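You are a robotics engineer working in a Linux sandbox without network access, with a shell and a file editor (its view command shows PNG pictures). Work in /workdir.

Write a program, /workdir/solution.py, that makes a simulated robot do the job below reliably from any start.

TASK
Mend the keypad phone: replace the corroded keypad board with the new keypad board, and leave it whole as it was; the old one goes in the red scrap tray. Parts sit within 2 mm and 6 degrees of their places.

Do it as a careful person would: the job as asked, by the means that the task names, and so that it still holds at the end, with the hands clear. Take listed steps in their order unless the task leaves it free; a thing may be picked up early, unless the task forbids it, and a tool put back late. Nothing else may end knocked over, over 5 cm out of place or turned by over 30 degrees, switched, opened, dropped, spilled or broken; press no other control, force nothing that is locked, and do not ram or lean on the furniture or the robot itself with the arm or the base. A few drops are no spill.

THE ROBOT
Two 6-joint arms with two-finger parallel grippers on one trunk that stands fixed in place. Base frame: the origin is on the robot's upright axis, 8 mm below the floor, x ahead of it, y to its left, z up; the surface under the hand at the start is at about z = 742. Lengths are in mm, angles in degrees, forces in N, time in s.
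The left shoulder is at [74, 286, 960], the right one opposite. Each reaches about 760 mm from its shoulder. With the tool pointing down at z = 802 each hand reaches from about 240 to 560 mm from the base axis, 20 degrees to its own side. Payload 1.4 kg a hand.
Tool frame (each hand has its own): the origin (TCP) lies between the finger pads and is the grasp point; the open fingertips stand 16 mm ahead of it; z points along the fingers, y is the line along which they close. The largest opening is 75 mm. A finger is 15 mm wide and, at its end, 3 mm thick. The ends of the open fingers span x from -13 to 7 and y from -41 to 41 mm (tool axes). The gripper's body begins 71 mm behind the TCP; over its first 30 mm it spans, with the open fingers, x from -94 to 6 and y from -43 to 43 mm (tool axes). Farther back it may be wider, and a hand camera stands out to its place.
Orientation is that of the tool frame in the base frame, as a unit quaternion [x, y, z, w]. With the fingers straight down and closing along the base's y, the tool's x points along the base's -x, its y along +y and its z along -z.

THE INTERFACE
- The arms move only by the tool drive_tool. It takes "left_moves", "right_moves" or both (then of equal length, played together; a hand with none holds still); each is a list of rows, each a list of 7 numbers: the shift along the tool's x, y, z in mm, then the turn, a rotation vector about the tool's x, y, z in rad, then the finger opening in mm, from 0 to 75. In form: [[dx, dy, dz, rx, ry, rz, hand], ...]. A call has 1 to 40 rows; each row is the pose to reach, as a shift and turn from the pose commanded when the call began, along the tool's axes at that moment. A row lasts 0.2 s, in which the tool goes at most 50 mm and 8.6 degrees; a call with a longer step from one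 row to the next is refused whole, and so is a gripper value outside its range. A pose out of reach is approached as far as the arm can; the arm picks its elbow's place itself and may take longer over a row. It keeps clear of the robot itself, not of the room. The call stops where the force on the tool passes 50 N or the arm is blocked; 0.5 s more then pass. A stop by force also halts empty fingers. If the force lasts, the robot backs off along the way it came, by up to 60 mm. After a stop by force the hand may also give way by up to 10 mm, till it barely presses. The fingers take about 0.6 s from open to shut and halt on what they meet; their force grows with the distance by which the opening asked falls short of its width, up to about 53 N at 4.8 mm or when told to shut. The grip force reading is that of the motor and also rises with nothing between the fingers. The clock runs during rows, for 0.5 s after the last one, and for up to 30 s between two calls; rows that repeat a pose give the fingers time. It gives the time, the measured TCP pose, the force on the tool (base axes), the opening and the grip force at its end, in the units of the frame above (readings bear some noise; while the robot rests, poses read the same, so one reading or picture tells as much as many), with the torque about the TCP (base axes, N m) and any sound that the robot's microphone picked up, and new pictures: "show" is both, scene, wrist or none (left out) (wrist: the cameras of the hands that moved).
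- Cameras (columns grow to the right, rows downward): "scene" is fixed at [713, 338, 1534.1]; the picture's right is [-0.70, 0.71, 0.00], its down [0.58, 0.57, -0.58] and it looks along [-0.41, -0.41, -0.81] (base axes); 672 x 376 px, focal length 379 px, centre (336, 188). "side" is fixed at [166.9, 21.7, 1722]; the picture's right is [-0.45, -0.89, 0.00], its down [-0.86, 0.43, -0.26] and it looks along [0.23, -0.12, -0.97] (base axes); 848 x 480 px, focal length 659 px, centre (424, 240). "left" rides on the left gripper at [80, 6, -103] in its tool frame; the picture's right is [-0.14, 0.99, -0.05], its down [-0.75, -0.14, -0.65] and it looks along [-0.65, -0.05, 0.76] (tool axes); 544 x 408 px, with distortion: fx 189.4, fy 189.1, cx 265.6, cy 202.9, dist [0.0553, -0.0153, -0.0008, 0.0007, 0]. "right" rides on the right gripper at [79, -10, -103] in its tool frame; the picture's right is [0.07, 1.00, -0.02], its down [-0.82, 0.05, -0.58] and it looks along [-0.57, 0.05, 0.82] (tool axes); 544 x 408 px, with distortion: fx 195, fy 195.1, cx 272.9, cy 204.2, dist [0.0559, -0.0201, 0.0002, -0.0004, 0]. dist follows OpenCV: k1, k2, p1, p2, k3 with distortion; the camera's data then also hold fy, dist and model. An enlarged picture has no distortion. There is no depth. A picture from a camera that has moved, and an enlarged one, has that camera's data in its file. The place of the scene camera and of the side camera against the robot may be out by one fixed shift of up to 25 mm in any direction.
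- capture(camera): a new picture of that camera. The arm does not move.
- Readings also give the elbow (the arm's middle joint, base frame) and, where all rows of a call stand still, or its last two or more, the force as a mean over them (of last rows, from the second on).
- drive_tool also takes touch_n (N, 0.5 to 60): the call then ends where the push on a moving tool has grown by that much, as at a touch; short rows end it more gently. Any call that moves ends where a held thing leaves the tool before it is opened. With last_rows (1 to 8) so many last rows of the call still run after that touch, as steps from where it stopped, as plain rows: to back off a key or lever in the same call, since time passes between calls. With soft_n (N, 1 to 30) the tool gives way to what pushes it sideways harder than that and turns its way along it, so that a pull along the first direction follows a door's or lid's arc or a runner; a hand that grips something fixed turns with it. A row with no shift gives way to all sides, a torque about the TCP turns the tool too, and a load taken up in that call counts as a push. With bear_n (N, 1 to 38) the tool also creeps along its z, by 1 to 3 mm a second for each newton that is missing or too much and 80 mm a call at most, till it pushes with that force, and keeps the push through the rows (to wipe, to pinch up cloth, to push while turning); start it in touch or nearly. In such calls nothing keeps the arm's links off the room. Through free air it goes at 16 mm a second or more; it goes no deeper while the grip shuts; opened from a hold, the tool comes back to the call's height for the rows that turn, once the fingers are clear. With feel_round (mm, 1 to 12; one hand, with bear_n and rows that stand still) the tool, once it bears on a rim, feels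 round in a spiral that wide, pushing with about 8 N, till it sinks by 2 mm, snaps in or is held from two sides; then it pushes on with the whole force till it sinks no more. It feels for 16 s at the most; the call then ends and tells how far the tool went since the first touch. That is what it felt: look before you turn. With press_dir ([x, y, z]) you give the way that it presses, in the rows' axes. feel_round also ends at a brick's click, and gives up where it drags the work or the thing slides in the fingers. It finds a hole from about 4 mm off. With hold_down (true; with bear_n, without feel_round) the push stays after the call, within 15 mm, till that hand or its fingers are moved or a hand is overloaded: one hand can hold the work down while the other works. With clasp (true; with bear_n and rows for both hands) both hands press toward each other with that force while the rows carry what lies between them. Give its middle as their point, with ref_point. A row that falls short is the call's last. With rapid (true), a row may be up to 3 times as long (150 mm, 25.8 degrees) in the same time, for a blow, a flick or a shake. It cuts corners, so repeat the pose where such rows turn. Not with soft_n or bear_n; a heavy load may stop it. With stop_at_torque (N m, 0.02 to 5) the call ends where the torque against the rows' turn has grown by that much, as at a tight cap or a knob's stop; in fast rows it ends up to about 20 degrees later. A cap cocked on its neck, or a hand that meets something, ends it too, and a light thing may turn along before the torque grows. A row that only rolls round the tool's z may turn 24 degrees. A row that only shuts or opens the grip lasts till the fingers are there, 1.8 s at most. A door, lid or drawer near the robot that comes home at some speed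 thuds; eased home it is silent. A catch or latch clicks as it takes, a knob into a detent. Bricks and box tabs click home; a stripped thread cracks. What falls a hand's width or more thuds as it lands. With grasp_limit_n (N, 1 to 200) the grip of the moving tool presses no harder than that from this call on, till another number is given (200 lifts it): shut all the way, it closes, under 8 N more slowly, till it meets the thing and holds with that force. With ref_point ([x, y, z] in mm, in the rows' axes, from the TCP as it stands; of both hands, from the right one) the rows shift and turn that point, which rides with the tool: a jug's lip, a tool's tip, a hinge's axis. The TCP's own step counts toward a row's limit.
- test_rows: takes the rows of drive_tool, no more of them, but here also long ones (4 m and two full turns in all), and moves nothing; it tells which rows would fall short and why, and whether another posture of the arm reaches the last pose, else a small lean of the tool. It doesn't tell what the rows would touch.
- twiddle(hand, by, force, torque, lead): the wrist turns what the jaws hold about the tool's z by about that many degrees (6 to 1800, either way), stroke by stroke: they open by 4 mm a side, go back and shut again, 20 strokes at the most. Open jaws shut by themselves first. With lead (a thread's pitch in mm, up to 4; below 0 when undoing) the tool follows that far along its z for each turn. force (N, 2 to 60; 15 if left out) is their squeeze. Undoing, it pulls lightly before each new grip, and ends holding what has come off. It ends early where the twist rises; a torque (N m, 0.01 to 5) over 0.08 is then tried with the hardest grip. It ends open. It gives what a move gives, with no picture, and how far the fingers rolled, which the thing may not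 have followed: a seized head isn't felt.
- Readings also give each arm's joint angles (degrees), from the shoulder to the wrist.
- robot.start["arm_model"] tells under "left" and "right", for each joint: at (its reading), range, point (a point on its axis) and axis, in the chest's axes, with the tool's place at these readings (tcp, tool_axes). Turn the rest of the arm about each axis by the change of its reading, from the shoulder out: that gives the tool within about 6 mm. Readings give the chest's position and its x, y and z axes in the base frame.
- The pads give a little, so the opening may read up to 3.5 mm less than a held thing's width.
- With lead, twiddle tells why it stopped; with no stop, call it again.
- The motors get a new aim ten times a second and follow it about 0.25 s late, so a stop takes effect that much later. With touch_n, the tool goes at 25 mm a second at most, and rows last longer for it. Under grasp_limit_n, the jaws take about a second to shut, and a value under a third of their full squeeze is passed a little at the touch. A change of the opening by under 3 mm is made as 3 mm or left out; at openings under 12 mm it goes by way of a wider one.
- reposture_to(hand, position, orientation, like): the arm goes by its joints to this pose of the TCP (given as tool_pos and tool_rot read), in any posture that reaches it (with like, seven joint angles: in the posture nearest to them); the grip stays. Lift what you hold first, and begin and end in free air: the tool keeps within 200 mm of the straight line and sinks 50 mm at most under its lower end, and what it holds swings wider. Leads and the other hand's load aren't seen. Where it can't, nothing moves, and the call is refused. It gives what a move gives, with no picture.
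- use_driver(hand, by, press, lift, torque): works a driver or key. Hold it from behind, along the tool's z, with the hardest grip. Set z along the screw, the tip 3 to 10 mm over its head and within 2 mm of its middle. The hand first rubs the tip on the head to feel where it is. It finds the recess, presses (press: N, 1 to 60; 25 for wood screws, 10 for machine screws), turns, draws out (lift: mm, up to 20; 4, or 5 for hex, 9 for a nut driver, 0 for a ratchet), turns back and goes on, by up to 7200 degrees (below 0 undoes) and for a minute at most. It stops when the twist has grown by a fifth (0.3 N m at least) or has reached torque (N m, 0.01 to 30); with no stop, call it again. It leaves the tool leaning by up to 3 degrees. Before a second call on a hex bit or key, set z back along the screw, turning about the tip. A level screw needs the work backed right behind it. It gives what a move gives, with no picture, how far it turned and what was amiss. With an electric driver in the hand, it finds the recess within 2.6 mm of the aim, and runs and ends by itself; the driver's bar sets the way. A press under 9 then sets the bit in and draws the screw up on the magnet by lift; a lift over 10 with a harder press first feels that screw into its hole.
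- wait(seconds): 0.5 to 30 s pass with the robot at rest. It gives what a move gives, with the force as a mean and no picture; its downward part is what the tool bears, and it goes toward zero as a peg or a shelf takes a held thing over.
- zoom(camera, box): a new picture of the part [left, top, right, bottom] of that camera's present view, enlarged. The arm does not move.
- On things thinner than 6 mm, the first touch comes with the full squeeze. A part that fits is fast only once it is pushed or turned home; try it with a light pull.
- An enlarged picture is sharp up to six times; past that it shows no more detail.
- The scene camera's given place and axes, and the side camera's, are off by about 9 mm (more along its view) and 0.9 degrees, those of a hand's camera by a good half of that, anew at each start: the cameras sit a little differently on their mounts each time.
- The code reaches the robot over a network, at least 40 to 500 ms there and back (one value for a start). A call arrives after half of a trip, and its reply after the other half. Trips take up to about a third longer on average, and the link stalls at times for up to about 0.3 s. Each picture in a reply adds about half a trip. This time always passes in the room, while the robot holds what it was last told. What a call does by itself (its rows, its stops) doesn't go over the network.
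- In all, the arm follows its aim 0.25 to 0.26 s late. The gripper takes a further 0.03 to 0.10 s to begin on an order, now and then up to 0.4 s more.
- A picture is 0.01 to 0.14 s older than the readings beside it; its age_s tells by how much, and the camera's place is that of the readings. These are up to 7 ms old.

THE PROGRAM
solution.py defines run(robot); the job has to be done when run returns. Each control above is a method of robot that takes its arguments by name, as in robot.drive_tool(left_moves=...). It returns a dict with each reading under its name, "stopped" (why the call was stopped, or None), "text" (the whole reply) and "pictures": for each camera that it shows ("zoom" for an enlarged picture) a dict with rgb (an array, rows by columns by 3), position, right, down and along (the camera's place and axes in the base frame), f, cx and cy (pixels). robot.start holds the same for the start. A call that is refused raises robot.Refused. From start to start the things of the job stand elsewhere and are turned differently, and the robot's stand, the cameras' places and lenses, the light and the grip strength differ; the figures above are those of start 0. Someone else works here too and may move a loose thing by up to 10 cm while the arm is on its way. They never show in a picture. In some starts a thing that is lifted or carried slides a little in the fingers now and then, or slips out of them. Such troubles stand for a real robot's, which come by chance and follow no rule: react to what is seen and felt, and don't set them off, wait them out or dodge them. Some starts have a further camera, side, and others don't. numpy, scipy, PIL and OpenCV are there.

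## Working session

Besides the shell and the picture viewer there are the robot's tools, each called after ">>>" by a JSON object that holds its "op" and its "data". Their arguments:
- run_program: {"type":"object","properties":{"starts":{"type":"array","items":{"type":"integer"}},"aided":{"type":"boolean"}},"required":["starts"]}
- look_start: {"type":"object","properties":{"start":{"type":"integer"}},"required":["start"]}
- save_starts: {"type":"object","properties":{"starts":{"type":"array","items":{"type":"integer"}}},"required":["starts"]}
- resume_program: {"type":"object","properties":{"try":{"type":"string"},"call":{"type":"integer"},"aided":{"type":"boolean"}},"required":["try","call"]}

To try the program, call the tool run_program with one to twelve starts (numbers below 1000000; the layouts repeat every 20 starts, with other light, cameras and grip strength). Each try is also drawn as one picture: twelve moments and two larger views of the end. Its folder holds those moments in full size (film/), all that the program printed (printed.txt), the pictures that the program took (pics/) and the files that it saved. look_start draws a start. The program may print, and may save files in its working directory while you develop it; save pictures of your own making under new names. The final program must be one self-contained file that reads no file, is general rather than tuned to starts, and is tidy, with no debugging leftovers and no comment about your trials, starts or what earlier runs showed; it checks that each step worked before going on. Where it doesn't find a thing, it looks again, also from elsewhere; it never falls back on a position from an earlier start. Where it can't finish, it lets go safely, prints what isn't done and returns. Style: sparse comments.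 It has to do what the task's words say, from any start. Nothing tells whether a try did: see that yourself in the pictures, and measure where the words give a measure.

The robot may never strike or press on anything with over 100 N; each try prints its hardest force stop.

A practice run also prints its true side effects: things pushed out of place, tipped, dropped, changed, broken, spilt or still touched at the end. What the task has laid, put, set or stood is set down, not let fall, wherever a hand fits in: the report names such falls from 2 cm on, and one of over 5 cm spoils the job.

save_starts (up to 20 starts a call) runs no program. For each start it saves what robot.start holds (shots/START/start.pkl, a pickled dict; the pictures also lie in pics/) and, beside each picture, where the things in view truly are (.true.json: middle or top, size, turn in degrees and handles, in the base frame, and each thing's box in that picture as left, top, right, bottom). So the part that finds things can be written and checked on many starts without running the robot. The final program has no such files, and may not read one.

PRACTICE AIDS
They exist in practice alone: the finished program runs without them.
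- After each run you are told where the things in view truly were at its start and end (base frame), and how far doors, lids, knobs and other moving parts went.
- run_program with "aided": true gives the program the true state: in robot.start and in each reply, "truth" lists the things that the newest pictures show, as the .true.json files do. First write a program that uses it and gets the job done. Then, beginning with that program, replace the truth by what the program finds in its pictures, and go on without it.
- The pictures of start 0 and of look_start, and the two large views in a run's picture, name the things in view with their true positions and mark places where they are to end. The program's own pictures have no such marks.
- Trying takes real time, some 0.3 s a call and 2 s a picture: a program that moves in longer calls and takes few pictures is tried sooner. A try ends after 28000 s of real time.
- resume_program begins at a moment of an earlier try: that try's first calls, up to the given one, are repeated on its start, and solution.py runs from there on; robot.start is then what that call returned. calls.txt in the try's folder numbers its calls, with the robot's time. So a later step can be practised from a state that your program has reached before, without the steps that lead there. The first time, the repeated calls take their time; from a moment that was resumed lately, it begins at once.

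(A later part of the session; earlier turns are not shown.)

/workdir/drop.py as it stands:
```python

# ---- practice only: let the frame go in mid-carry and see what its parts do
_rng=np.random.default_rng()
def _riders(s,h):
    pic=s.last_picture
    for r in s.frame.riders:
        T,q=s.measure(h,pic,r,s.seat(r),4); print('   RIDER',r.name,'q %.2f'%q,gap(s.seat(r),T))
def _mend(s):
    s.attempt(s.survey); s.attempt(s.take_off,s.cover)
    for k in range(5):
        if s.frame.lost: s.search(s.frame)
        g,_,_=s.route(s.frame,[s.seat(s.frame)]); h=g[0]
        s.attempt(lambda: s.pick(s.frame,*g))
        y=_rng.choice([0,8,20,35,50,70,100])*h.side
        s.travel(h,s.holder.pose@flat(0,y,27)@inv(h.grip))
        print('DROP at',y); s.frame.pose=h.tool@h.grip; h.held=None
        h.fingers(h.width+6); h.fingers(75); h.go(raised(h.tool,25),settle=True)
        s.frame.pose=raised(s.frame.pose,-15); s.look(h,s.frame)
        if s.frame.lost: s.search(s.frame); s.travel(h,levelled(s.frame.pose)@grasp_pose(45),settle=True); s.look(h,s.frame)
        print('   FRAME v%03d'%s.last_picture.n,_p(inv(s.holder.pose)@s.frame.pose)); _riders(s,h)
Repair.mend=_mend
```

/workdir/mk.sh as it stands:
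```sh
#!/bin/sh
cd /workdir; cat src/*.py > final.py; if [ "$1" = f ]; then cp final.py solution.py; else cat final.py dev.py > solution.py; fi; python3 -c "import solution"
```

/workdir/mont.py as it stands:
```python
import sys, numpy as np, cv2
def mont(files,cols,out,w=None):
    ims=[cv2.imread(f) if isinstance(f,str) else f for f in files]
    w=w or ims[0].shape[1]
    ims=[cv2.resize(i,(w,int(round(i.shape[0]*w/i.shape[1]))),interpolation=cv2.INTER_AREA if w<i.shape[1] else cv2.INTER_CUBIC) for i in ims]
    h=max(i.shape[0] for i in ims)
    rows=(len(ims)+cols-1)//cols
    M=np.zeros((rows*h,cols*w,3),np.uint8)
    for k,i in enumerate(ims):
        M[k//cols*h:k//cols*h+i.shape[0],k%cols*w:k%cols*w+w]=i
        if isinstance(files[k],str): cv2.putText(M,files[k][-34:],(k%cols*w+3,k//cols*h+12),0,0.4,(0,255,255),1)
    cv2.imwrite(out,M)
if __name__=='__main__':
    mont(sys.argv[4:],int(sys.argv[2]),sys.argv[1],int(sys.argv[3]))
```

```bash
cd /workdir && for s in 2 3 7 8; do echo "== $s"; grep -A9 "^DROP" runs/028_start$s/printed.txt | grep "DROP\|mid frame r\|FRAME" | cut -c1-120;  grep "RIDER\|FRAME" runs/028_start$s/printed.txt | head -8; done
```

```text
== 2
DROP at -50
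   v023 r mid frame r 4 q 0.51 [-0.9  2.6 -7.2 12.   1.   0.4] (339.2,-91.4,744.0 y-0.1 t11.6)
   v023 r mid frame r 14 q 0.27 [-0.5 -1.8 -9.4  6.7  1.1 -7. ] (339.6,-95.9,741.8 y-7.5 t6.3)
   FRAME v025 (3.5,3.1,-3.6 y179.4 t3.3)
   RIDER keypad q 0.33 [ 5.9 -2.7  2.2  0.3  1.3 -0.2]
   RIDER display q 0.22 [-0.9 -6.5  0.3  0.2  0.8  0.1]
   RIDER earpiece q 0.34 [-2.8 -3.7 -0.8  1.1 -0.4 -3.5]
== 3
DROP at 50
   v023 l mid frame r 4 q 0.40 [-0.9 -0.8 -4.4 -3.8  0.4 -0.7] (391.4,139.8,738.7 y5.4 t3.3)
   v023 l mid frame r 14 q 0.56 [  0.7   7.4 -12.1 -15.9  -1.4  -0.1] (392.1,148.2,731.0 y6.2 t15.3)
   FRAME v025 (5.1,-2.8,-1.9 y0.3 t2.8)
   RIDER keypad q 0.41 [ 2.  -1.7  6.7  2.9  1.9 -1.4]
   RIDER display q 0.16 [-3.4 -0.8  1.6 -0.9 -2.3  1.7]
   RIDER earpiece q 0.25 [-5.1 -4.   3.5 -0.3 -1.1  1. ]
== 7
DROP at -8
   v024 r mid frame r 4 q 0.90 [-0.1  0.5  7.3  0.   0.   0. ] (346.9,-198.4,756.1 y-11.1 t0.2)
   FRAME v024 (1.1,-5.3,17.7 y-0.0 t0.2)
DROP at -35
   v028 r mid frame r 4 q 0.22 [ 5.9  2.2 -8.1 -5.7  2.4  1.1] (345.5,-224.2,739.5 y-10.4 t6.9)
   v028 r mid frame r 14 q 0.83 [ 1.3  1.2 -1.3 22.6 -0.8  0.5] (340.9,-224.2,746.3 y-11.1 t22.4)
   FRAME v028 (0.2,-31.8,7.9 y0.1 t22.4)
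DROP at -50
   v032 r mid frame r 4 q 0.25 [-2.9 -1.3 -0.7  1.1  4.5 -0.1] (334.7,-243.0,751.0 y-10.9 t4.3)
   v032 r mid frame r 14 q 0.66 [  0.8  -4.3 -14.2  15.7   1.1  -2.3] (338.0,-246.5,737.5 y-13.0 t16.5)
   FRAME v032 (1.7,-54.2,-0.9 y-1.9 t16.5)
DROP at 0
   v039 r mid frame r 4 q 0.90 [-0.1 -0.6  4.  -0.6  1.  -0.3] (348.1,-194.3,756.5 y-11.3 t0.2)
   FRAME v039 (1.5,-1.0,18.0 y-0.2 t0.2)
DROP at -35
   v043 r mid frame r 4 q 0.38 [-1.1 -4.   5.1  5.5  3.9 -1.9] (336.6,-229.7,754.1 y-13.2 t6.8)
   v043 r mid frame r 14 q 0.59 [  2.7  -5.6 -13.3   9.4  -2.1   0.1] (339.8,-232.2,735.7 y-11.5 t9.0)
   FRAME v024 (1.1,-5.3,17.7 y-0.0 t0.2)
   RIDER keypad q 0.86 [-0.3 -0.1  0.4  0.1  0.6  0.3]
   RIDER display q 0.86 [ 0.2  0.2 -0.1 -0.   0.2  0.1]
   RIDER earpiece q 0.62 [ 2.2  0.1 -2.9 -0.5  2.7  0.6]
   FRAME v028 (0.2,-31.8,7.9 y0.1 t22.4)
   RIDER keypad q 0.90 [-1.2  1.3  0.5  2.  -2.1  0.8]
   RIDER display q 0.97 [ 0.3 -0.6 -0.2  0.3 -0.   0. ]
   RIDER earpiece q 0.69 [ 1.3 -1.2  0.9 -1.4  1.6  4.5]
== 8
DROP at 0
   v024 r mid frame r 4 q 0.95 [ 1.1 -0.  -0.3  0.2  0.5 -0.3] (376.3,-8.0,750.0 y-1.1 t0.3)
   FRAME v024 (0.6,-0.0,12.3 y-0.2 t0.3)
DROP at -70
   v028 r mid frame r 4 q 0.90 [  0.1   3.3  -2.2 -18.5  -1.4   0.2] (372.5,-74.1,743.3 y-0.8 t19.2)
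   FRAME v028 (-2.2,-66.1,5.5 y0.1 t19.2)
DROP at -20
   v032 r mid frame r 4 q 0.15 [-1.9  2.6  0.6  2.   3.4 -0.2] (371.7,-25.8,744.9 y-1.4 t3.9)
   v032 r mid frame r 14 q 0.15 [-1.9  2.6  0.6  1.9  3.3 -0.2] (371.8,-25.8,745.0 y-1.4 t3.8)
   FRAME v024 (0.6,-0.0,12.3 y-0.2 t0.3)
   RIDER keypad q 0.86 [-0.8  0.2 -0.2 -0.5 -1.3 -0. ]
   RIDER display q 0.80 [ 0.   0.1 -0.1  0.  -0.1  0.2]
   RIDER earpiece q 0.78 [ 5.5  0.1 -7.4  0.1  0.2  0.2]
   FRAME v028 (-2.2,-66.1,5.5 y0.1 t19.2)
   RIDER keypad q 0.78 [-0.8 -0.8  1.8  0.3 -1.4 -0.9]
   RIDER display q 0.97 [-0.5 -0.3  1.1  1.   0.7  0.5]
   RIDER earpiece q 0.94 [-2.5 -1.4  2.7 -0.8  0.6 -0.7]
```

```bash
cd /workdir && python3 mont.py view/a.png 4 520 runs/028_start2/v023.jpg runs/028_start2/v024.jpg runs/028_start3/v023.jpg runs/028_start7/v028.jpg runs/028_start7/v032.jpg runs/028_start7/v043.jpg runs/028_start8/v028.jpg runs/028_start8/v032.jpg
```

```text
(no output)
```

View /workdir/view/a.png

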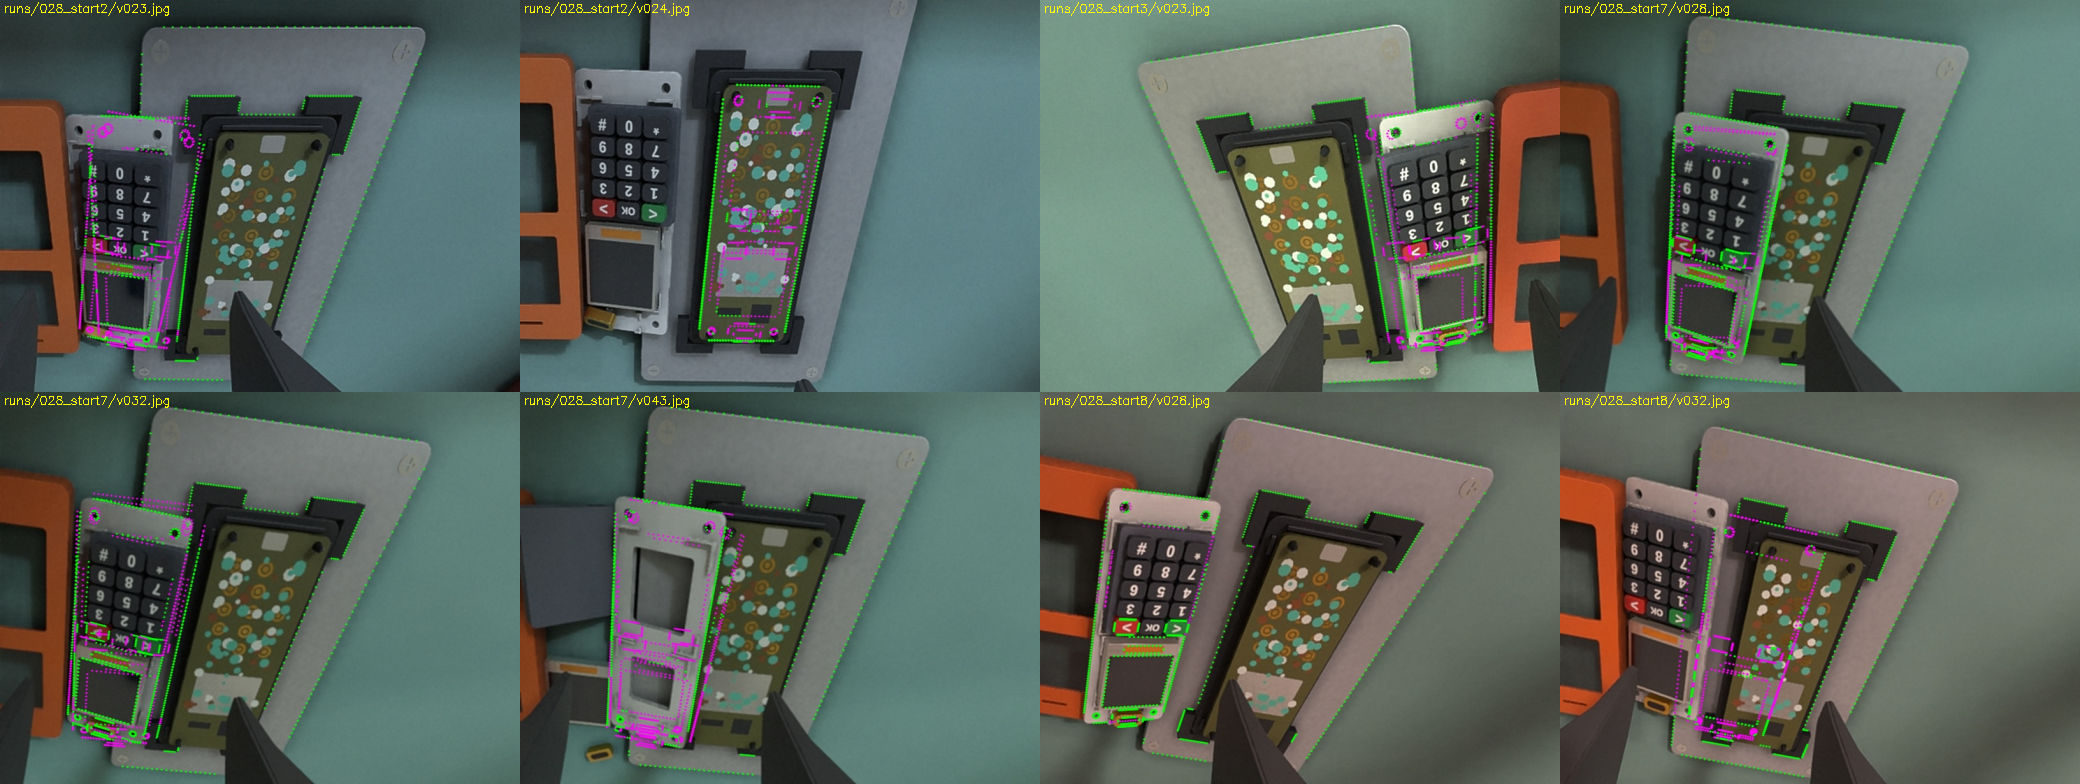

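```bash
cd /workdir && ./mk.sh
```

```text
(no output)
```

>>> {"op": "run_program", "data": {"starts": [22,23,27,28,29,30,31,33,34,35]}}

```text
start 22: the program ran to its end; ended at 654 s after 265 calls; force stops 0; side effects: none; picture: runs/029_start22/film.png
truly, at the start (base frame, mm): new keypad board middle [523.0, -307.0, 746.0], turned 98.0 degrees; grey rubber keypad middle [323.0, -42.0, 764.0], turned -91.0 degrees; small phone display middle [367.0, -43.0, 763.0], turned -91.0 degrees; black back shell middle [345.0, -42.0, 753.0], turned -91.0 degrees; orange front cover middle [345.0, -42.0, 759.0], turned -91.0 degrees; scrap top [461.0, 188.0, 740.0], turned -106.0 degrees; narrow board rest middle [519.0, -308.0, 740.0], turned -109.0 degrees; leaflet middle [647.0, -30.0, 871.0], turned -93.0 degrees; red scrap tray middle [461.0, 188.0, 749.0], turned -106.0 degrees
truly, at the end (base frame, mm): new keypad board middle [346.0, -42.0, 754.0], turned -90.0 degrees; white mid frame middle [346.0, -42.0, 759.0], turned -91.0 degrees; grey rubber keypad middle [323.0, -42.0, 764.0], turned -91.0 degrees; small phone display middle [367.0, -42.0, 763.0], turned -91.0 degrees; gold earpiece middle [395.0, -43.0, 763.0], turned -91.0 degrees; black back shell middle [345.0, -42.0, 753.0], turned -91.0 degrees; orange front cover middle [345.0, -42.0, 759.0], turned -91.0 degrees; corroded keypad board middle [463.0, 187.0, 742.0], turned -106.0 degrees; scrap top [461.0, 188.0, 740.0], turned -106.0 degrees; narrow board rest middle [519.0, -308.0, 740.0], turned -109.0 degrees; red scrap tray middle [461.0, 188.0, 749.0], turned -106.0 degrees
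342.3,-43.8,748.1 y-0.5 t0.1)
     in holder front cover [-0.3 -0.2  1.2 -0.1  0.  -0.4] [0.8 1.3]
    go r (347.6,-43.6,788.6 y-0.1 t0.0) err [0.8 0.4 0.1] [-0.2 -0.2  0.1] short 0.1 F [0.2 0.1 0.6] se e89
   v081 r phone holder r 4 q 0.98 [ 0.   0.1  0.1  0.1 -0.2 -0. ] (342.7,-43.5,740.5 y-0.1 t0.2)
   v081 r front cover r 4 q 0.97 [ 0.  -0.  -0.1 -0.1  0.1  0. ] (342.3,-43.8,748.0 y-0.4 t0.2)
     in holder front cover [-0.3 -0.2  1.2 -0.2  0.1 -0.4] [0.7 1.4]
    go r (347.6,-43.6,783.6 y-0.1 t0.0) err [-0.4 -1.3 -0.4] [ 0.1  0.2 -0.1] short -0.4 F [-1.2 -1.   0.3] se e90
    go r (347.6,-43.6,778.6 y-0.1 t0.0) err [ 1.2 -0.1  2.9] [-0.2 -0.   0. ] short 2.9 F [-0.8  0.1  0.4] seto e90
   !! 640 right snap None [ 0.5  0.  31.7]
   bear right 36 [ 0.5  0.  31.7]
   bear right 0 [ 1.  -0.4  3.2]
    go r (347.6,-43.6,792.6 y-0.1 t0.0) err [-0.7  0.2 -1.3] [0.  0.2 0. ] short -1.3 F [-0.8 -0.4 -0.2] se e89
   fingers 75 75.0
   v082 r phone holder r 4 q 0.99 [-0.3  0.2 -0.   0.1  0.2  0. ] (342.3,-43.4,740.4 y-0.0 t0.2)
   v082 r front cover r 4 q 0.96 [ 0.2  0.2 -1.   0.2 -0.2 -0.1] (342.5,-43.6,747.0 y-0.5 t0.0)
     in holder front cover [-0.1 -0.   0.1 -0.  -0.  -0.4] [0.6 0.2]
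The phone is mended and the corroded board is in the scrap tray.
    go r (250.0,-400.0,922.4 y0.0 t0.0) err [-2.4  2.6 -1.5] [-0.2  0.6  0. ] short -1.5 F [ 0.1  1.5 -1.5]  e120
END t 654 cpu 10
============================================================================================================================================================================================================================================================================================================================================================================================================================================================================================================================================================================================================================================================================================================================================================================================================================================================================================================================================================================================================================================================================================================================================

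start 23: the program ran to its end; ended at 629 s after 246 calls; force stops 0; side effects: none; picture: runs/029_start23/film.png
truly, at the start (base frame, mm): new keypad board middle [573.0, -173.0, 741.0], turned 90.0 degrees; grey rubber keypad middle [386.0, 85.0, 760.0], turned -85.0 degrees; small phone display middle [432.0, 89.0, 759.0], turned -85.0 degrees; black back shell middle [409.0, 87.0, 748.0], turned -85.0 degrees; orange front cover middle [409.0, 87.0, 755.0], turned -85.0 degrees; scrap top [501.0, 401.0, 736.0], turned -107.0 degrees; red scrap tray middle [501.0, 401.0, 744.0], turned -107.0 degrees; narrow board rest middle [569.0, -178.0, 736.0], turned -90.0 degrees; leaflet middle [680.0, 105.0, 865.0], turned -75.0 degrees
truly, at the end (base frame, mm): new keypad board middle [410.0, 87.0, 750.0], turned -85.0 degrees; white mid frame middle [410.0, 87.0, 755.0], turned -85.0 degrees; grey rubber keypad middle [387.0, 85.0, 760.0], turned -85.0 degrees; small phone display middle [432.0, 89.0, 759.0], turned -85.0 degrees; gold earpiece middle [459.0, 91.0, 759.0], turned -85.0 degrees; black back shell middle [409.0, 87.0, 748.0], turned -85.0 degrees; orange front cover middle [409.0, 87.0, 755.0], turned -85.0 degrees; corroded keypad board middle [499.0, 403.0, 738.0], turned -107.0 degrees; scrap top [501.0, 401.0, 736.0], turned -107.0 degrees; red scrap tray middle [501.0, 401.0, 744.0], turned -107.0 degrees; privacy film pack middle [220.0, -612.0, 640.0], turned 5.0 degrees; screen glass pack middle [218.0, -643.0, 640.0], turned 4.0 degrees; earpiece pack middle [212.0, -675.0, 629.0], turned 5.0 degrees; privacy film pack middle [235.0, -701.0, 635.0], turned 4.0 degrees; narrow board rest middle [569.0, -178.0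, 736.0], turned -90.0 degrees; lens guard pack middle [232.0, -730.0, 633.0], turned 5.0 degrees
.   0.1  0.  -0.8] (401.4,97.3,741.3 y5.6 t0.1)
     in holder front cover [-0.5  0.1  1.2 -0.1  0.1 -0.5] [0.9 1.4]
    go l (406.9,97.8,782.2 y6.1 t0.0) err [-0.4 -0.2  1.3] [-0.2  0.1 -0. ] short 1.3 F [-1.5  1.5 -0.7] se e82
   v076 l phone holder r 4 q 0.99 [-0.5  0.3 -0.5 -0.   0.1  0.2] (401.4,97.5,733.0 y6.3 t0.1)
   v076 l front cover r 4 q 0.95 [ 0.  -0.1  0.   0.1  0.1 -0.1] (401.5,97.1,741.3 y5.4 t0.2)
     in holder front cover [-0.5 -0.1  1.3 -0.   0.2 -0.6] [1.  1.4]
    go l (406.9,97.8,777.2 y6.1 t0.0) err [-0.8  0.3 -0.9] [-0.1  0.1  0.1] short -1.0 F [ 0.  -0.2 -0.9] se e83
    go l (406.9,97.8,772.2 y6.1 t0.0) err [ 1.5 -0.7  3.2] [ 0.2 -0.3 -0. ] short 3.3 F [-0.5  0.3  0.8] seto e83
   !! 615 left snap None [-0.6  1.2 31.1]
   bear left 36 [-0.6  1.2 31.1]
   bear left 0 [ 0.6 -0.6  0.2]
    go l (406.9,97.8,786.2 y6.1 t0.0) err [0.5 0.2 0.6] [0.  0.1 0.1] short 0.6 F [ 1.8 -0.9  0. ] se e82
   fingers 75 74.5
   v077 l phone holder r 4 q 0.98 [ 0.8  0.2  0.3 -0.  -0.1 -0.1] (402.7,97.5,733.8 y6.0 t0.1)
   v077 l front cover r 4 q 0.96 [ 0.4  0.2 -1.1 -0.1 -0.2  0.7] (401.8,97.3,740.2 y6.2 t0.1)
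     in holder front cover [-0.1  0.1  0.2 -0.1 -0.   0.1] [0.3 0.2]
The phone is mended and the corroded board is in the scrap tray.
    go l (250.0,400.0,915.5 y0.0 t0.0) err [ 2.2  0.4 -2. ] [-0.  -0.1 -0.2] short -2.0 F [ 1.5 -1.3 -0.3]  e120
END t 629 cpu 10
============================================================================================================================================================================================================================================================================================================================================================================================================================================================================================================================================================================================================================================================================================================================================================================================================================================================================================================================================================================================================================================================================================================================================

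start 27: the program ran to its end; ended at 532 s after 221 calls; force stops 1, the hardest at 65 N; side effects: none; picture: runs/029_start27/film.png
truly, at the start (base frame, mm): new keypad board middle [313.0, -505.0, 743.0], turned 113.0 degrees; grey rubber keypad middle [326.0, -189.0, 762.0], turned -102.0 degrees; small phone display middle [371.0, -199.0, 760.0], turned -102.0 degrees; black back shell middle [349.0, -194.0, 750.0], turned -102.0 degrees; orange front cover middle [349.0, -194.0, 756.0], turned -102.0 degrees; scrap top [511.0, 106.0, 737.0], turned -111.0 degrees; narrow board rest middle [315.0, -502.0, 737.0], turned -52.0 degrees; red scrap tray middle [511.0, 106.0, 745.0], turned -111.0 degrees; leaflet middle [598.0, -229.0, 866.0], turned -105.0 degrees
truly, at the end (base frame, mm): new keypad board middle [349.0, -194.0, 751.0], turned -102.0 degrees; white mid frame middle [350.0, -194.0, 756.0], turned -102.0 degrees; grey rubber keypad middle [326.0, -189.0, 762.0], turned -103.0 degrees; small phone display middle [372.0, -199.0, 760.0], turned -102.0 degrees; gold earpiece middle [400.0, -204.0, 760.0], turned -102.0 degrees; black back shell middle [349.0, -194.0, 750.0], turned -102.0 degrees; orange front cover middle [349.0, -194.0, 756.0], turned -102.0 degrees; corroded keypad board middle [510.0, 111.0, 739.0], turned -111.0 degrees; scrap top [515.0, 112.0, 737.0], turned -111.0 degrees; narrow board rest middle [315.0, -502.0, 737.0], turned -52.0 degrees; leaflet middle [598.0, -229.0, 866.0], turned -105.0 degrees; red scrap tray middle [515.0, 112.0, 745.0], turned -111.0 degrees; bottom right small parts cabinet drawer middle [679.0, 486.0, 927.0], slid to 0.0 (shut 0.0, open 125.0); third right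 small parts cabinet drawer middle [679.0, 486.0, 1000.0], slid to 0.0 (shut 0.0, open 125.0)
truly, parts that move: bottom right small parts cabinet drawer slides from 0 (shut) to 125 (open) mm: 0 at the start, 0 to 0 on the way, 0 at the end; top drawer slides from 0 (shut) to 475 (open) mm: 0 at the start, 0 to 0 on the way, 0 at the end; third right small parts cabinet drawer slides from 0 (shut) to 125 (open) mm: 0 at the start, 0 to 0 on the way, 0 at the end
holder front cover [ 0.2  0.   1.2 -0.6  0.1 -0.2] [0.4 1.5]
> press_cover t 505
    go r (353.0,-196.0,787.7 y-11.4 t0.0) err [ 0.  -0.1  0.1] [-0.1 -0.2 -0. ] short 0.1 F [ 0.7  0.5 -0.5] se e112
   v065 r phone holder r 4 q 0.98 [ 0.7 -0.2 -0.1 -0.2 -0.3 -0.1] (348.7,-195.4,738.7 y-11.5 t0.4)
   v065 r front cover r 4 q 0.95 [ 0.1  0.2 -0.2  0.6  0.1  0.2] (348.4,-194.9,746.3 y-11.4 t0.2)
     in holder front cover [ 0.3  0.2  1.  -0.   0.2 -0. ] [0.4 1.1]
    go r (353.0,-196.0,782.7 y-11.4 t0.0) err [ 0.4 -0.  -0.4] [ 0.2 -0.  -0.1] short -0.4 F [ 0.  -0.6 -0.8] se e112
    go r (353.0,-196.0,777.7 y-11.4 t0.0) err [1.2 0.4 3.2] [-0.1 -0.2 -0.1] short 3.2 F [-0.3  0.6  0.5] seto e112
   !! 520 right snap None [-0.3 -0.5 13.7]
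   bear right 16 [-0.3 -0.5 13.7]
   bear right 0 [-0.7 -1.1  1.9]
    go r (353.0,-196.0,791.7 y-11.4 t0.0) err [0.4 0.2 0.8] [-0.1 -0.1  0.3] short 0.8 F [-0.1  0.2 -0.3] se e111
   fingers 75 74.9
   v066 r phone holder r 4 q 0.99 [-0.5  0.2 -0.   0.1  0.2  0.1] (347.6,-194.7,738.7 y-11.3 t0.3)
   v066 r front cover r 4 q 0.96 [-0.3 -0.3 -0.9 -0.4 -0.1 -0.1] (348.0,-195.2,745.5 y-11.5 t0.4)
     in holder front cover [-0.1 -0.1  0.1 -0.4  0.  -0.1] [0.2 0.3]
The phone is mended and the corroded board is in the scrap tray.
    go r (250.0,-400.0,920.8 y0.0 t0.0) err [-0.8  1.1 -5.9] [0.  0.6 0.2] short -5.9 F [ 0.7  0.5 -1.5]  e120
END t 532 cpu 9
============================================================================================================================================================================================================================================================================================================================================================================================================================================================================================================================================================================================================================================================================================================================================================================================================================================================================================================================================================================================================================================================================================================================================

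start 28: the program ran to its end; ended at 659 s after 225 calls; force stops 0; side effects: none; picture: runs/029_start28/film.png
truly, at the start (base frame, mm): new keypad board middle [443.0, -297.0, 743.0], turned 96.0 degrees; grey rubber keypad middle [353.0, -16.0, 761.0], turned -93.0 degrees; small phone display middle [398.0, -19.0, 759.0], turned -93.0 degrees; black back shell middle [376.0, -18.0, 749.0], turned -93.0 degrees; orange front cover middle [376.0, -18.0, 756.0], turned -93.0 degrees; scrap top [447.0, 312.0, 737.0], turned -143.0 degrees; narrow board rest middle [441.0, -300.0, 737.0], turned -113.0 degrees; red scrap tray middle [447.0, 312.0, 745.0], turned -143.0 degrees; leaflet middle [621.0, -7.0, 859.0], turned -91.0 degrees
truly, at the end (base frame, mm): new keypad board middle [376.0, -18.0, 751.0], turned -93.0 degrees; white mid frame middle [376.0, -17.0, 756.0], turned -93.0 degrees; grey rubber keypad middle [354.0, -16.0, 761.0], turned -93.0 degrees; small phone display middle [399.0, -19.0, 759.0], turned -93.0 degrees; gold earpiece middle [426.0, -20.0, 759.0], turned -93.0 degrees; black back shell middle [376.0, -18.0, 749.0], turned -93.0 degrees; orange front cover middle [376.0, -18.0, 756.0], turned -93.0 degrees; corroded keypad board middle [447.0, 313.0, 738.0], turned -142.0 degrees; scrap top [447.0, 313.0, 737.0], turned -143.0 degrees; red scrap tray middle [447.0, 313.0, 745.0], turned -143.0 degrees; narrow board rest middle [442.0, -298.0, 737.0], turned -112.0 degrees; coiled cable middle [341.0, 748.0, 904.0]; privacy film pack middle [91.0, -684.0, 640.0], turned -3.0 degrees; screen glass pack middle [84.0, -714.0, 642.0], turned -4.0 degrees
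. ] (375.7,-7.8,745.1 y-0.9 t0.0)
     in holder front cover [0.3 0.2 1.2 0.  0.  0.2] [0.5 1.2]
> press_cover t 627
    go r (380.4,-8.1,786.0 y-1.0 t0.0) err [-0.2  0.3  0. ] [-0.   0.1  0.1] short 0.0 F [-3.1 -1.4 -0.3] se e72
   v070 r phone holder r 4 q 0.99 [ 0.   0.5 -0.3  0.   0.  -0. ] (375.5,-7.5,737.2 y-1.0 t0.0)
   v070 r front cover r 4 q 0.86 [ 0.   0.2 -0.   0.4 -0.   0.1] (375.7,-7.6,745.1 y-0.7 t0.4)
     in holder front cover [0.3 0.4 1.1 0.4 0.  0.3] [0.8 1.4]
    go r (380.4,-8.1,781.0 y-1.0 t0.0) err [-0.4  0.4 -0.1] [ 0.3  0.  -0.3] short -0.1 F [ 0.4 -0.7 -0.6] se e71
    go r (380.4,-8.1,776.0 y-1.0 t0.0) err [1.9 0.9 3. ] [-0.3 -0.3  0.2] short 2.9 F [0.9 0.9 1.1] seto e72
   !! 644 right snap None [-1.1 -1.  14. ]
   bear right 16 [-1.1 -1.  14. ]
   bear right 0 [0.5 0.8 0.6]
    go r (380.4,-8.1,790.0 y-1.0 t0.0) err [ 0.1 -0.5 -1. ] [-0.   0.   0.1] short -1.0 F [ 0.5  0.8 -1.1] se e72
   fingers 75 74.5
   v071 r phone holder r 4 q 0.99 [ 0.  -0.4  0.1 -0.   0.  -0. ] (375.4,-8.4,737.5 y-1.1 t0.0)
   v071 r front cover r 4 q 0.95 [-0.4 -0.4 -1.  -0.6 -0.  -0.3] (375.3,-8.0,744.1 y-1.1 t0.2)
     in holder front cover [-0.1 -0.   0.1 -0.2  0.  -0. ] [0.1 0.2]
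The phone is mended and the corroded board is in the scrap tray.
    go r (250.0,-400.0,919.5 y0.0 t0.0) err [-2.2  1.1 -4.1] [0.1 0.7 0. ] short -4.0 F [ 1.1  0.5 -1.4]  e121
END t 659 cpu 9
============================================================================================================================================================================================================================================================================================================================================================================================================================================================================================================================================================================================================================================================================================================================================================================================================================================================================================================================================================================================================================================================================================================================================

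start 29: the program ran to its end; ended at 564 s after 204 calls; force stops 0; side effects: none; picture: runs/029_start29/film.png
truly, at the start (base frame, mm): new keypad board middle [455.0, -394.0, 742.0], turned -100.0 degrees; grey rubber keypad middle [321.0, -40.0, 760.0], turned -104.0 degrees; small phone display middle [364.0, -51.0, 758.0], turned -104.0 degrees; black back shell middle [343.0, -46.0, 748.0], turned -104.0 degrees; orange front cover middle [343.0, -46.0, 754.0], turned -104.0 degrees; scrap top [483.0, 225.0, 736.0], turned -155.0 degrees; narrow board rest middle [452.0, -390.0, 736.0], turned -99.0 degrees; red scrap tray middle [483.0, 225.0, 744.0], turned -155.0 degrees; leaflet middle [634.0, -104.0, 866.0], turned -108.0 degrees
truly, at the end (base frame, mm): new keypad board middle [343.0, -46.0, 750.0], turned -104.0 degrees; white mid frame middle [343.0, -46.0, 754.0], turned -104.0 degrees; grey rubber keypad middle [321.0, -41.0, 760.0], turned -104.0 degrees; small phone display middle [363.0, -51.0, 758.0], turned -104.0 degrees; gold earpiece middle [390.0, -58.0, 758.0], turned -104.0 degrees; black back shell middle [343.0, -46.0, 748.0], turned -104.0 degrees; orange front cover middle [343.0, -46.0, 754.0], turned -104.0 degrees; corroded keypad board middle [483.0, 227.0, 737.0], turned -155.0 degrees; scrap top [483.0, 225.0, 736.0], turned -155.0 degrees; narrow board rest middle [452.0, -390.0, 736.0], turned -100.0 degrees; red scrap tray middle [483.0, 225.0, 744.0], turned -155.0 degrees; coiled cable middle [556.0, 702.0, 903.0]
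7,-46.9,746.3 y-14.5 t0.1)
     in holder front cover [-0.5 -0.4  2.4 -0.1  0.  -0.4] [1.1 2.5]
    go r (353.1,-47.8,785.6 y-14.1 t0.0) err [-0.3  0.5 -0.6] [0.  0.1 0.1] short -0.6 F [ 2.8  2.1 -1.3] se e92
   v064 r phone holder r 4 q 0.98 [ 0.6 -0.5  0.3  0.  -0.  -0.1] (348.7,-47.3,737.7 y-14.1 t0.0)
   v064 r front cover r 4 q 0.92 [ 0.  -0.  -0.1 -0.1  0.1 -0. ] (347.7,-47.0,746.1 y-14.5 t0.3)
     in holder front cover [-0.5 -0.5  2.3 -0.2  0.2 -0.5] [1.2 2.6]
    go r (353.1,-47.8,780.6 y-14.1 t0.0) err [-1.3  0.2  0.4] [ 0.  0. -0.] short 0.4 F [-0.3  0.9  0.3] se e93
    go r (353.1,-47.8,775.6 y-14.1 t0.0) err [0.6 0.6 3.8] [-0.3  0.2  0.1] short 3.7 F [-0.9  0.   2.1] seto e93
   !! 549 right snap, snap None [-0.5 -0.4 24.8]
   bear right 26 [-0.5 -0.4 24.8]
   bear right 0 [-0.1 -1.4  2.7]
    go r (353.1,-47.8,789.6 y-14.1 t0.0) err [-0.2 -1.1  0.2] [ 0.  0. -0.] short 0.2 F [0.1 0.7 0.1] se e92
   fingers 75 74.6
   v065 r phone holder r 4 q 0.99 [-0.8 -0.2 -0.4 -0.1  0.1  0.1] (347.5,-46.6,737.0 y-14.0 t0.2)
   v065 r front cover r 4 q 0.95 [ 0.4  0.4 -2.2 -0.1 -0.2  0.9] (348.2,-46.7,743.9 y-13.6 t0.3)
     in holder front cover [-0.  -0.1  0.1 -0.3 -0.   0.5] [0.6 0.3]
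The phone is mended and the corroded board is in the scrap tray.
    go r (250.0,-400.0,919.4 y0.0 t0.0) err [-0.8  1.9 -3.8] [0.  0.3 0.2] short -3.8 F [ 0.4  0.7 -0.6]  e121
END t 564 cpu 8
============================================================================================================================================================================================================================================================================================================================================================================================================================================================================================================================================================================================================================================================================================================================================================================================================================================================================================================================================================================================================================================================================================================================================

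start 30: the program ran to its end; ended at 539 s after 215 calls; force stops 0; side effects: none; picture: runs/029_start30/film.png
truly, at the start (base frame, mm): new keypad board middle [522.0, -256.0, 748.0], turned 65.0 degrees; grey rubber keypad middle [408.0, 55.0, 766.0], turned -91.0 degrees; small phone display middle [453.0, 54.0, 764.0], turned -91.0 degrees; black back shell middle [431.0, 55.0, 754.0], turned -91.0 degrees; orange front cover middle [431.0, 55.0, 761.0], turned -91.0 degrees; scrap top [437.0, 320.0, 742.0], turned -89.0 degrees; red scrap tray middle [437.0, 320.0, 750.0], turned -89.0 degrees; narrow board rest middle [518.0, -258.0, 742.0], turned -134.0 degrees; leaflet middle [723.0, 56.0, 880.0], turned -90.0 degrees
truly, at the end (base frame, mm): new keypad board middle [431.0, 55.0, 756.0], turned -91.0 degrees; white mid frame middle [431.0, 55.0, 760.0], turned -91.0 degrees; grey rubber keypad middle [408.0, 56.0, 766.0], turned -91.0 degrees; small phone display middle [453.0, 54.0, 764.0], turned -91.0 degrees; gold earpiece middle [480.0, 54.0, 764.0], turned -91.0 degrees; black back shell middle [431.0, 55.0, 754.0], turned -91.0 degrees; orange front cover middle [431.0, 55.0, 761.0], turned -91.0 degrees; corroded keypad board middle [439.0, 319.0, 744.0], turned -89.0 degrees; scrap top [436.0, 320.0, 742.0], turned -89.0 degrees; red scrap tray middle [436.0, 320.0, 750.0], turned -89.0 degrees; privacy film pack middle [167.0, -620.0, 647.0], turned -1.0 degrees; narrow board rest middle [518.0, -258.0, 742.0], turned -134.0 degrees; screen glass pack middle [162.0, -651.0, 644.0], turned -2.0 degrees; earpiece pack middle [153.0, -682.0, 633.0], turned -1.0 degrees; privacy film pack middle [172.0, -710.0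, 641.0], turned -2.0 degrees; coiled cable middle [377.0, 822.0, 909.0]
2  0.   0.5] (426.1,67.0,746.2 y0.7 t0.2)
     in holder front cover [-0.4  0.1  1.3 -0.2  0.   0.4] [0.8 1.4]
    go l (431.5,66.9,786.7 y0.3 t0.0) err [ 0.7 -0.2  0.4] [ 0.2 -0.  -0.2] short 0.4 F [-2.   2.  -0.3] se e66
   v065 l phone holder r 4 q 0.98 [-0.3 -0.3 -0.4  0.   0.   0. ] (426.3,66.6,738.0 y0.4 t0.0)
   v065 l front cover r 4 q 0.97 [ 0.  -0.1 -0.1 -0.3  0.  -0.1] (426.2,66.9,746.1 y0.6 t0.5)
     in holder front cover [-0.4  0.   1.2 -0.5  0.   0.3] [0.6 1.5]
    go l (431.5,66.9,781.7 y0.3 t0.0) err [ 0.3  0.  -1.3] [ 0.1  0.1 -0.1] short -1.4 F [ 1.3 -0.5  0.5] se e66
    go l (431.5,66.9,776.7 y0.3 t0.0) err [ 1.  -0.7  3.6] [ 0.2 -0.2  0. ] short 3.7 F [ 1.2 -0.9  0.8] seto e66
   !! 526 left snap None [-0.1 -0.1 23.8]
   bear left 26 [-0.1 -0.1 23.8]
   bear left 0 [-0.4  0.5  0.1]
    go l (431.5,66.9,790.7 y0.3 t0.0) err [-0.8 -0.1 -1.2] [-0.  -0.1  0.2] short -1.2 F [ 0.6 -0.1  0.1] se e66
   fingers 75 75.0
   v066 l phone holder r 4 q 0.98 [ 0.1 -0.1  0.3 -0.  -0.1 -0.1] (426.6,66.8,738.7 y0.2 t0.1)
   v066 l front cover r 4 q 0.95 [ 0.3 -0.1 -1.1  0.1 -0.1  0.1] (426.4,66.8,745.1 y0.7 t0.4)
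     in holder front cover [-0.1 -0.   0.2 -0.4 -0.   0.4] [0.5 0.4]
The phone is mended and the corroded board is in the scrap tray.
    go l (250.0,400.0,920.4 y0.0 t0.0) err [ 1.8  0.6 -0.5] [-0.3  0.  -0.3] short -0.5 F [ 1.9 -0.5  0.2]  e119
END t 539 cpu 9
============================================================================================================================================================================================================================================================================================================================================================================================================================================================================================================================================================================================================================================================================================================================================================================================================================================================================================================================================================================================================================================================================================================================================

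start 31: the program ran to its end; ended at 639 s after 232 calls; force stops 0; side effects: none; picture: runs/029_start31/film.png
truly, at the start (base frame, mm): new keypad board middle [490.0, -78.0, 752.0], turned -83.0 degrees; grey rubber keypad middle [342.0, 144.0, 772.0], turned -77.0 degrees; small phone display middle [386.0, 154.0, 770.0], turned -77.0 degrees; black back shell middle [365.0, 149.0, 759.0], turned -77.0 degrees; orange front cover middle [365.0, 149.0, 766.0], turned -77.0 degrees; scrap top [291.0, 457.0, 747.0], turned -76.0 degrees; red scrap tray middle [291.0, 457.0, 755.0], turned -76.0 degrees; narrow board rest middle [490.0, -79.0, 747.0], turned -105.0 degrees; leaflet middle [659.0, 212.0, 885.0], turned -76.0 degrees
truly, at the end (base frame, mm): new keypad board middle [365.0, 149.0, 761.0], turned -77.0 degrees; white mid frame middle [365.0, 149.0, 766.0], turned -77.0 degrees; grey rubber keypad middle [342.0, 144.0, 771.0], turned -77.0 degrees; small phone display middle [387.0, 154.0, 770.0], turned -77.0 degrees; gold earpiece middle [414.0, 161.0, 770.0], turned -77.0 degrees; black back shell middle [365.0, 149.0, 759.0], turned -77.0 degrees; orange front cover middle [365.0, 149.0, 766.0], turned -77.0 degrees; corroded keypad board middle [295.0, 460.0, 748.0], turned -76.0 degrees; scrap top [291.0, 459.0, 747.0], turned -76.0 degrees; red scrap tray middle [291.0, 459.0, 755.0], turned -76.0 degrees; privacy film pack middle [278.0, -570.0, 651.0], turned 13.0 degrees; screen glass pack middle [281.0, -601.0, 653.0], turned 12.0 degrees; earpiece pack middle [279.0, -634.0, 641.0], turned 13.0 degrees; privacy film pack middle [306.0, -656.0, 644.0], turned 12.0 degrees; lens guard pack middle [307.0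, -685.0, 643.0], turned 13.0 degrees; narrow board rest middle [490.0, -79.0, 747.0], turned -105.0 degrees
9.8,144.4,756.8 y11.2 t0.3)
     in holder front cover [-0.5  0.   1.3 -0.3  0.  -0.7] [1.1 1.5]
    go l (365.1,145.6,797.7 y11.9 t0.0) err [ 0.8 -0.7 -0.4] [ 0.  -0.   0.1] short -0.4 F [0.6 0.2 0.2] se e102
   v080 l phone holder r 4 q 0.98 [-0.4 -1.   0.2 -0.  -0.1 -0.2] (360.0,143.4,749.0 y11.7 t0.1)
   v080 l front cover r 4 q 0.89 [-0.  -0.1 -0.1  0.   0.1 -0.1] (359.7,144.4,756.7 y11.1 t0.3)
     in holder front cover [-0.5 -0.   1.3 -0.3  0.1 -0.8] [1.2 1.5]
    go l (365.1,145.6,792.7 y11.9 t0.0) err [ 0.4 -1.2 -0.9] [-0.1 -0.2 -0.2] short -0.9 F [-1.5  0.1  1.1] se e103
    go l (365.1,145.6,787.7 y11.9 t0.0) err [ 1.6 -0.2  2.8] [ 0.4 -0.2 -0. ] short 2.8 F [ 1.4 -0.2  1.3] seto e103
   !! 624 left snap None [-0.8 -1.3 24.6]
   bear left 26 [-0.8 -1.3 24.6]
   bear left 0 [ 1.6 -0.9  0.1]
    go l (365.1,145.6,801.7 y11.9 t0.0) err [-0.2  1.7  0.9] [-0.  0. -0.] short 0.9 F [-0.7  0.4  0.1] se e102
   fingers 75 74.5
   v081 l phone holder r 4 q 0.98 [ 0.4  0.5 -0.2  0.1  0.2  0.1] (360.5,145.1,748.5 y12.0 t0.2)
   v081 l front cover r 4 q 0.93 [ 0.4  0.2 -1.1  0.1 -0.2  0.7] (360.1,144.6,755.5 y11.8 t0.2)
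     in holder front cover [-0.1  0.1  0.1 -0.2 -0.  -0.1] [0.2 0.2]
The phone is mended and the corroded board is in the scrap tray.
    go l (250.0,400.0,930.8 y0.0 t0.0) err [-2.1 -0.2 -4.3] [-0.   0.7 -0.3] short -4.3 F [ 0.2  0.1 -1.4]  e118
END t 639 cpu 9
============================================================================================================================================================================================================================================================================================================================================================================================================================================================================================================================================================================================================================================================================================================================================================================================================================================================================================================================================================================================================================================================================================================================================

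start 33: the program ran to its end; ended at 314 s after 135 calls; force stops 0; side effects: none; picture: runs/029_start33/film.png
truly, at the start (base frame, mm): new keypad board middle [335.0, -173.0, 748.0], turned -79.0 degrees; grey rubber keypad middle [284.0, 18.0, 766.0], turned -100.0 degrees; small phone display middle [327.0, 11.0, 764.0], turned -100.0 degrees; black back shell middle [306.0, 14.0, 755.0], turned -100.0 degrees; orange front cover middle [306.0, 14.0, 761.0], turned -100.0 degrees; scrap top [471.0, 310.0, 743.0], turned -92.0 degrees; narrow board rest middle [332.0, -175.0, 743.0], turned -53.0 degrees; leaflet middle [542.0, -31.0, 881.0], turned -100.0 degrees; red scrap tray middle [471.0, 310.0, 751.0], turned -92.0 degrees
truly, at the end (base frame, mm): new keypad board middle [335.0, -173.0, 748.0], turned -79.0 degrees; grey rubber keypad middle [284.0, 18.0, 766.0], turned -100.0 degrees; small phone display middle [327.0, 11.0, 764.0], turned -100.0 degrees; black back shell middle [306.0, 14.0, 755.0], turned -100.0 degrees; orange front cover middle [306.0, 14.0, 761.0], turned -100.0 degrees; scrap top [471.0, 310.0, 743.0], turned -92.0 degrees; red scrap tray middle [471.0, 310.0, 751.0], turned -92.0 degrees; narrow board rest middle [332.0, -175.0, 743.0], turned -53.0 degrees; coiled cable middle [451.0, 708.0, 910.0]
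[ 0.7  0.  -1. ] se e82
   v030 l phone holder r 4 q 0.68 [-0.  -0.4  0.   0.   0.1  0.1] (312.9,26.1,744.0 y-7.6 t0.1)
   v030 l front cover r 4 q 0.95 [ 0.  -0.  -0.  -0.3 -0.2  0. ] (313.0,26.5,750.4 y-7.6 t0.4)
     in holder front cover [ 0.   0.   0.2 -0.4 -0.   0. ] [0.1 0.4]
    go l (352.0,21.2,770.4 y-7.6 t0.0) err [-0.7  0.   0.3] [-0.1  0.1 -0. ] short 0.3 F [-3.2  2.5  0.6] se e82
   fingers 60.0 60.1
    go r (266.9,-8.9,811.2 y-46.2 t50.0) err [-2.4 -3.2  4. ] [-0.2 -0.1  0.3] short 3.8 F [-1.2 -1.   2.6] se e161
   v031 r phone holder r 4 q 0.91 [-0.2  0.2  0.1 -0.1  0.  -0.1] (312.8,26.6,744.0 y-7.7 t0.1)
    go r (278.8,19.8,787.2 y-46.2 t50.0) err [ -5.2 -11.    7. ] [ 0.2  0.2 -0. ] short 6.8 F [-0.2 -1.6  2.6] se e155
   bear right 0 [ 0.5 -2.1  1.3]
    go r (279.7,-140.6,875.9 y-7.7 t10.0) err [-2.3 -3.2 -0.9] [-0.3  0.7  1. ] short -1.0 F [-0.4 -0.2 -1.1]  e124
    go r (250.0,-400.0,925.9 y0.0 t0.0) err [-3.1 -1.   1.1] [-0.1 -0.2  0.5] short 1.0 F [-0.9  1.1 -0.7]  e120
Snag: the other hand doesn't get over the phone.
> empty_hands t 307
Not done: taking the cover off, taking the frame out, putting the corroded board in the tray, fitting the new board, putting the frame back, putting the cover back, pressing the cover home.
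    go l (250.0,400.0,925.9 y0.0 t0.0) err [-1.  -1.3 -4.1] [-0.1  0.4 -0.2] short -4.1 F [-0.9  0.7 -0.9]  e119
END t 314 cpu 4
============================================================================================================================================================================================================================================================================================================================================================================================================================================================================================================================================================================================================================================================================================================================================================================================================================================================================================================================================================================================================================================================================================================================================

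start 34: the program ran to its end; ended at 648 s after 226 calls; force stops 0; side effects: none; picture: runs/029_start34/film.png
truly, at the start (base frame, mm): new keypad board middle [494.0, -241.0, 749.0], turned 96.0 degrees; grey rubber keypad middle [400.0, 99.0, 767.0], turned -84.0 degrees; small phone display middle [443.0, 104.0, 766.0], turned -84.0 degrees; black back shell middle [422.0, 102.0, 756.0], turned -84.0 degrees; orange front cover middle [422.0, 102.0, 762.0], turned -84.0 degrees; scrap top [589.0, 445.0, 744.0], turned -72.0 degrees; narrow board rest middle [493.0, -237.0, 744.0], turned -86.0 degrees; leaflet middle [652.0, 122.0, 878.0], turned -81.0 degrees; red scrap tray middle [589.0, 445.0, 752.0], turned -72.0 degrees
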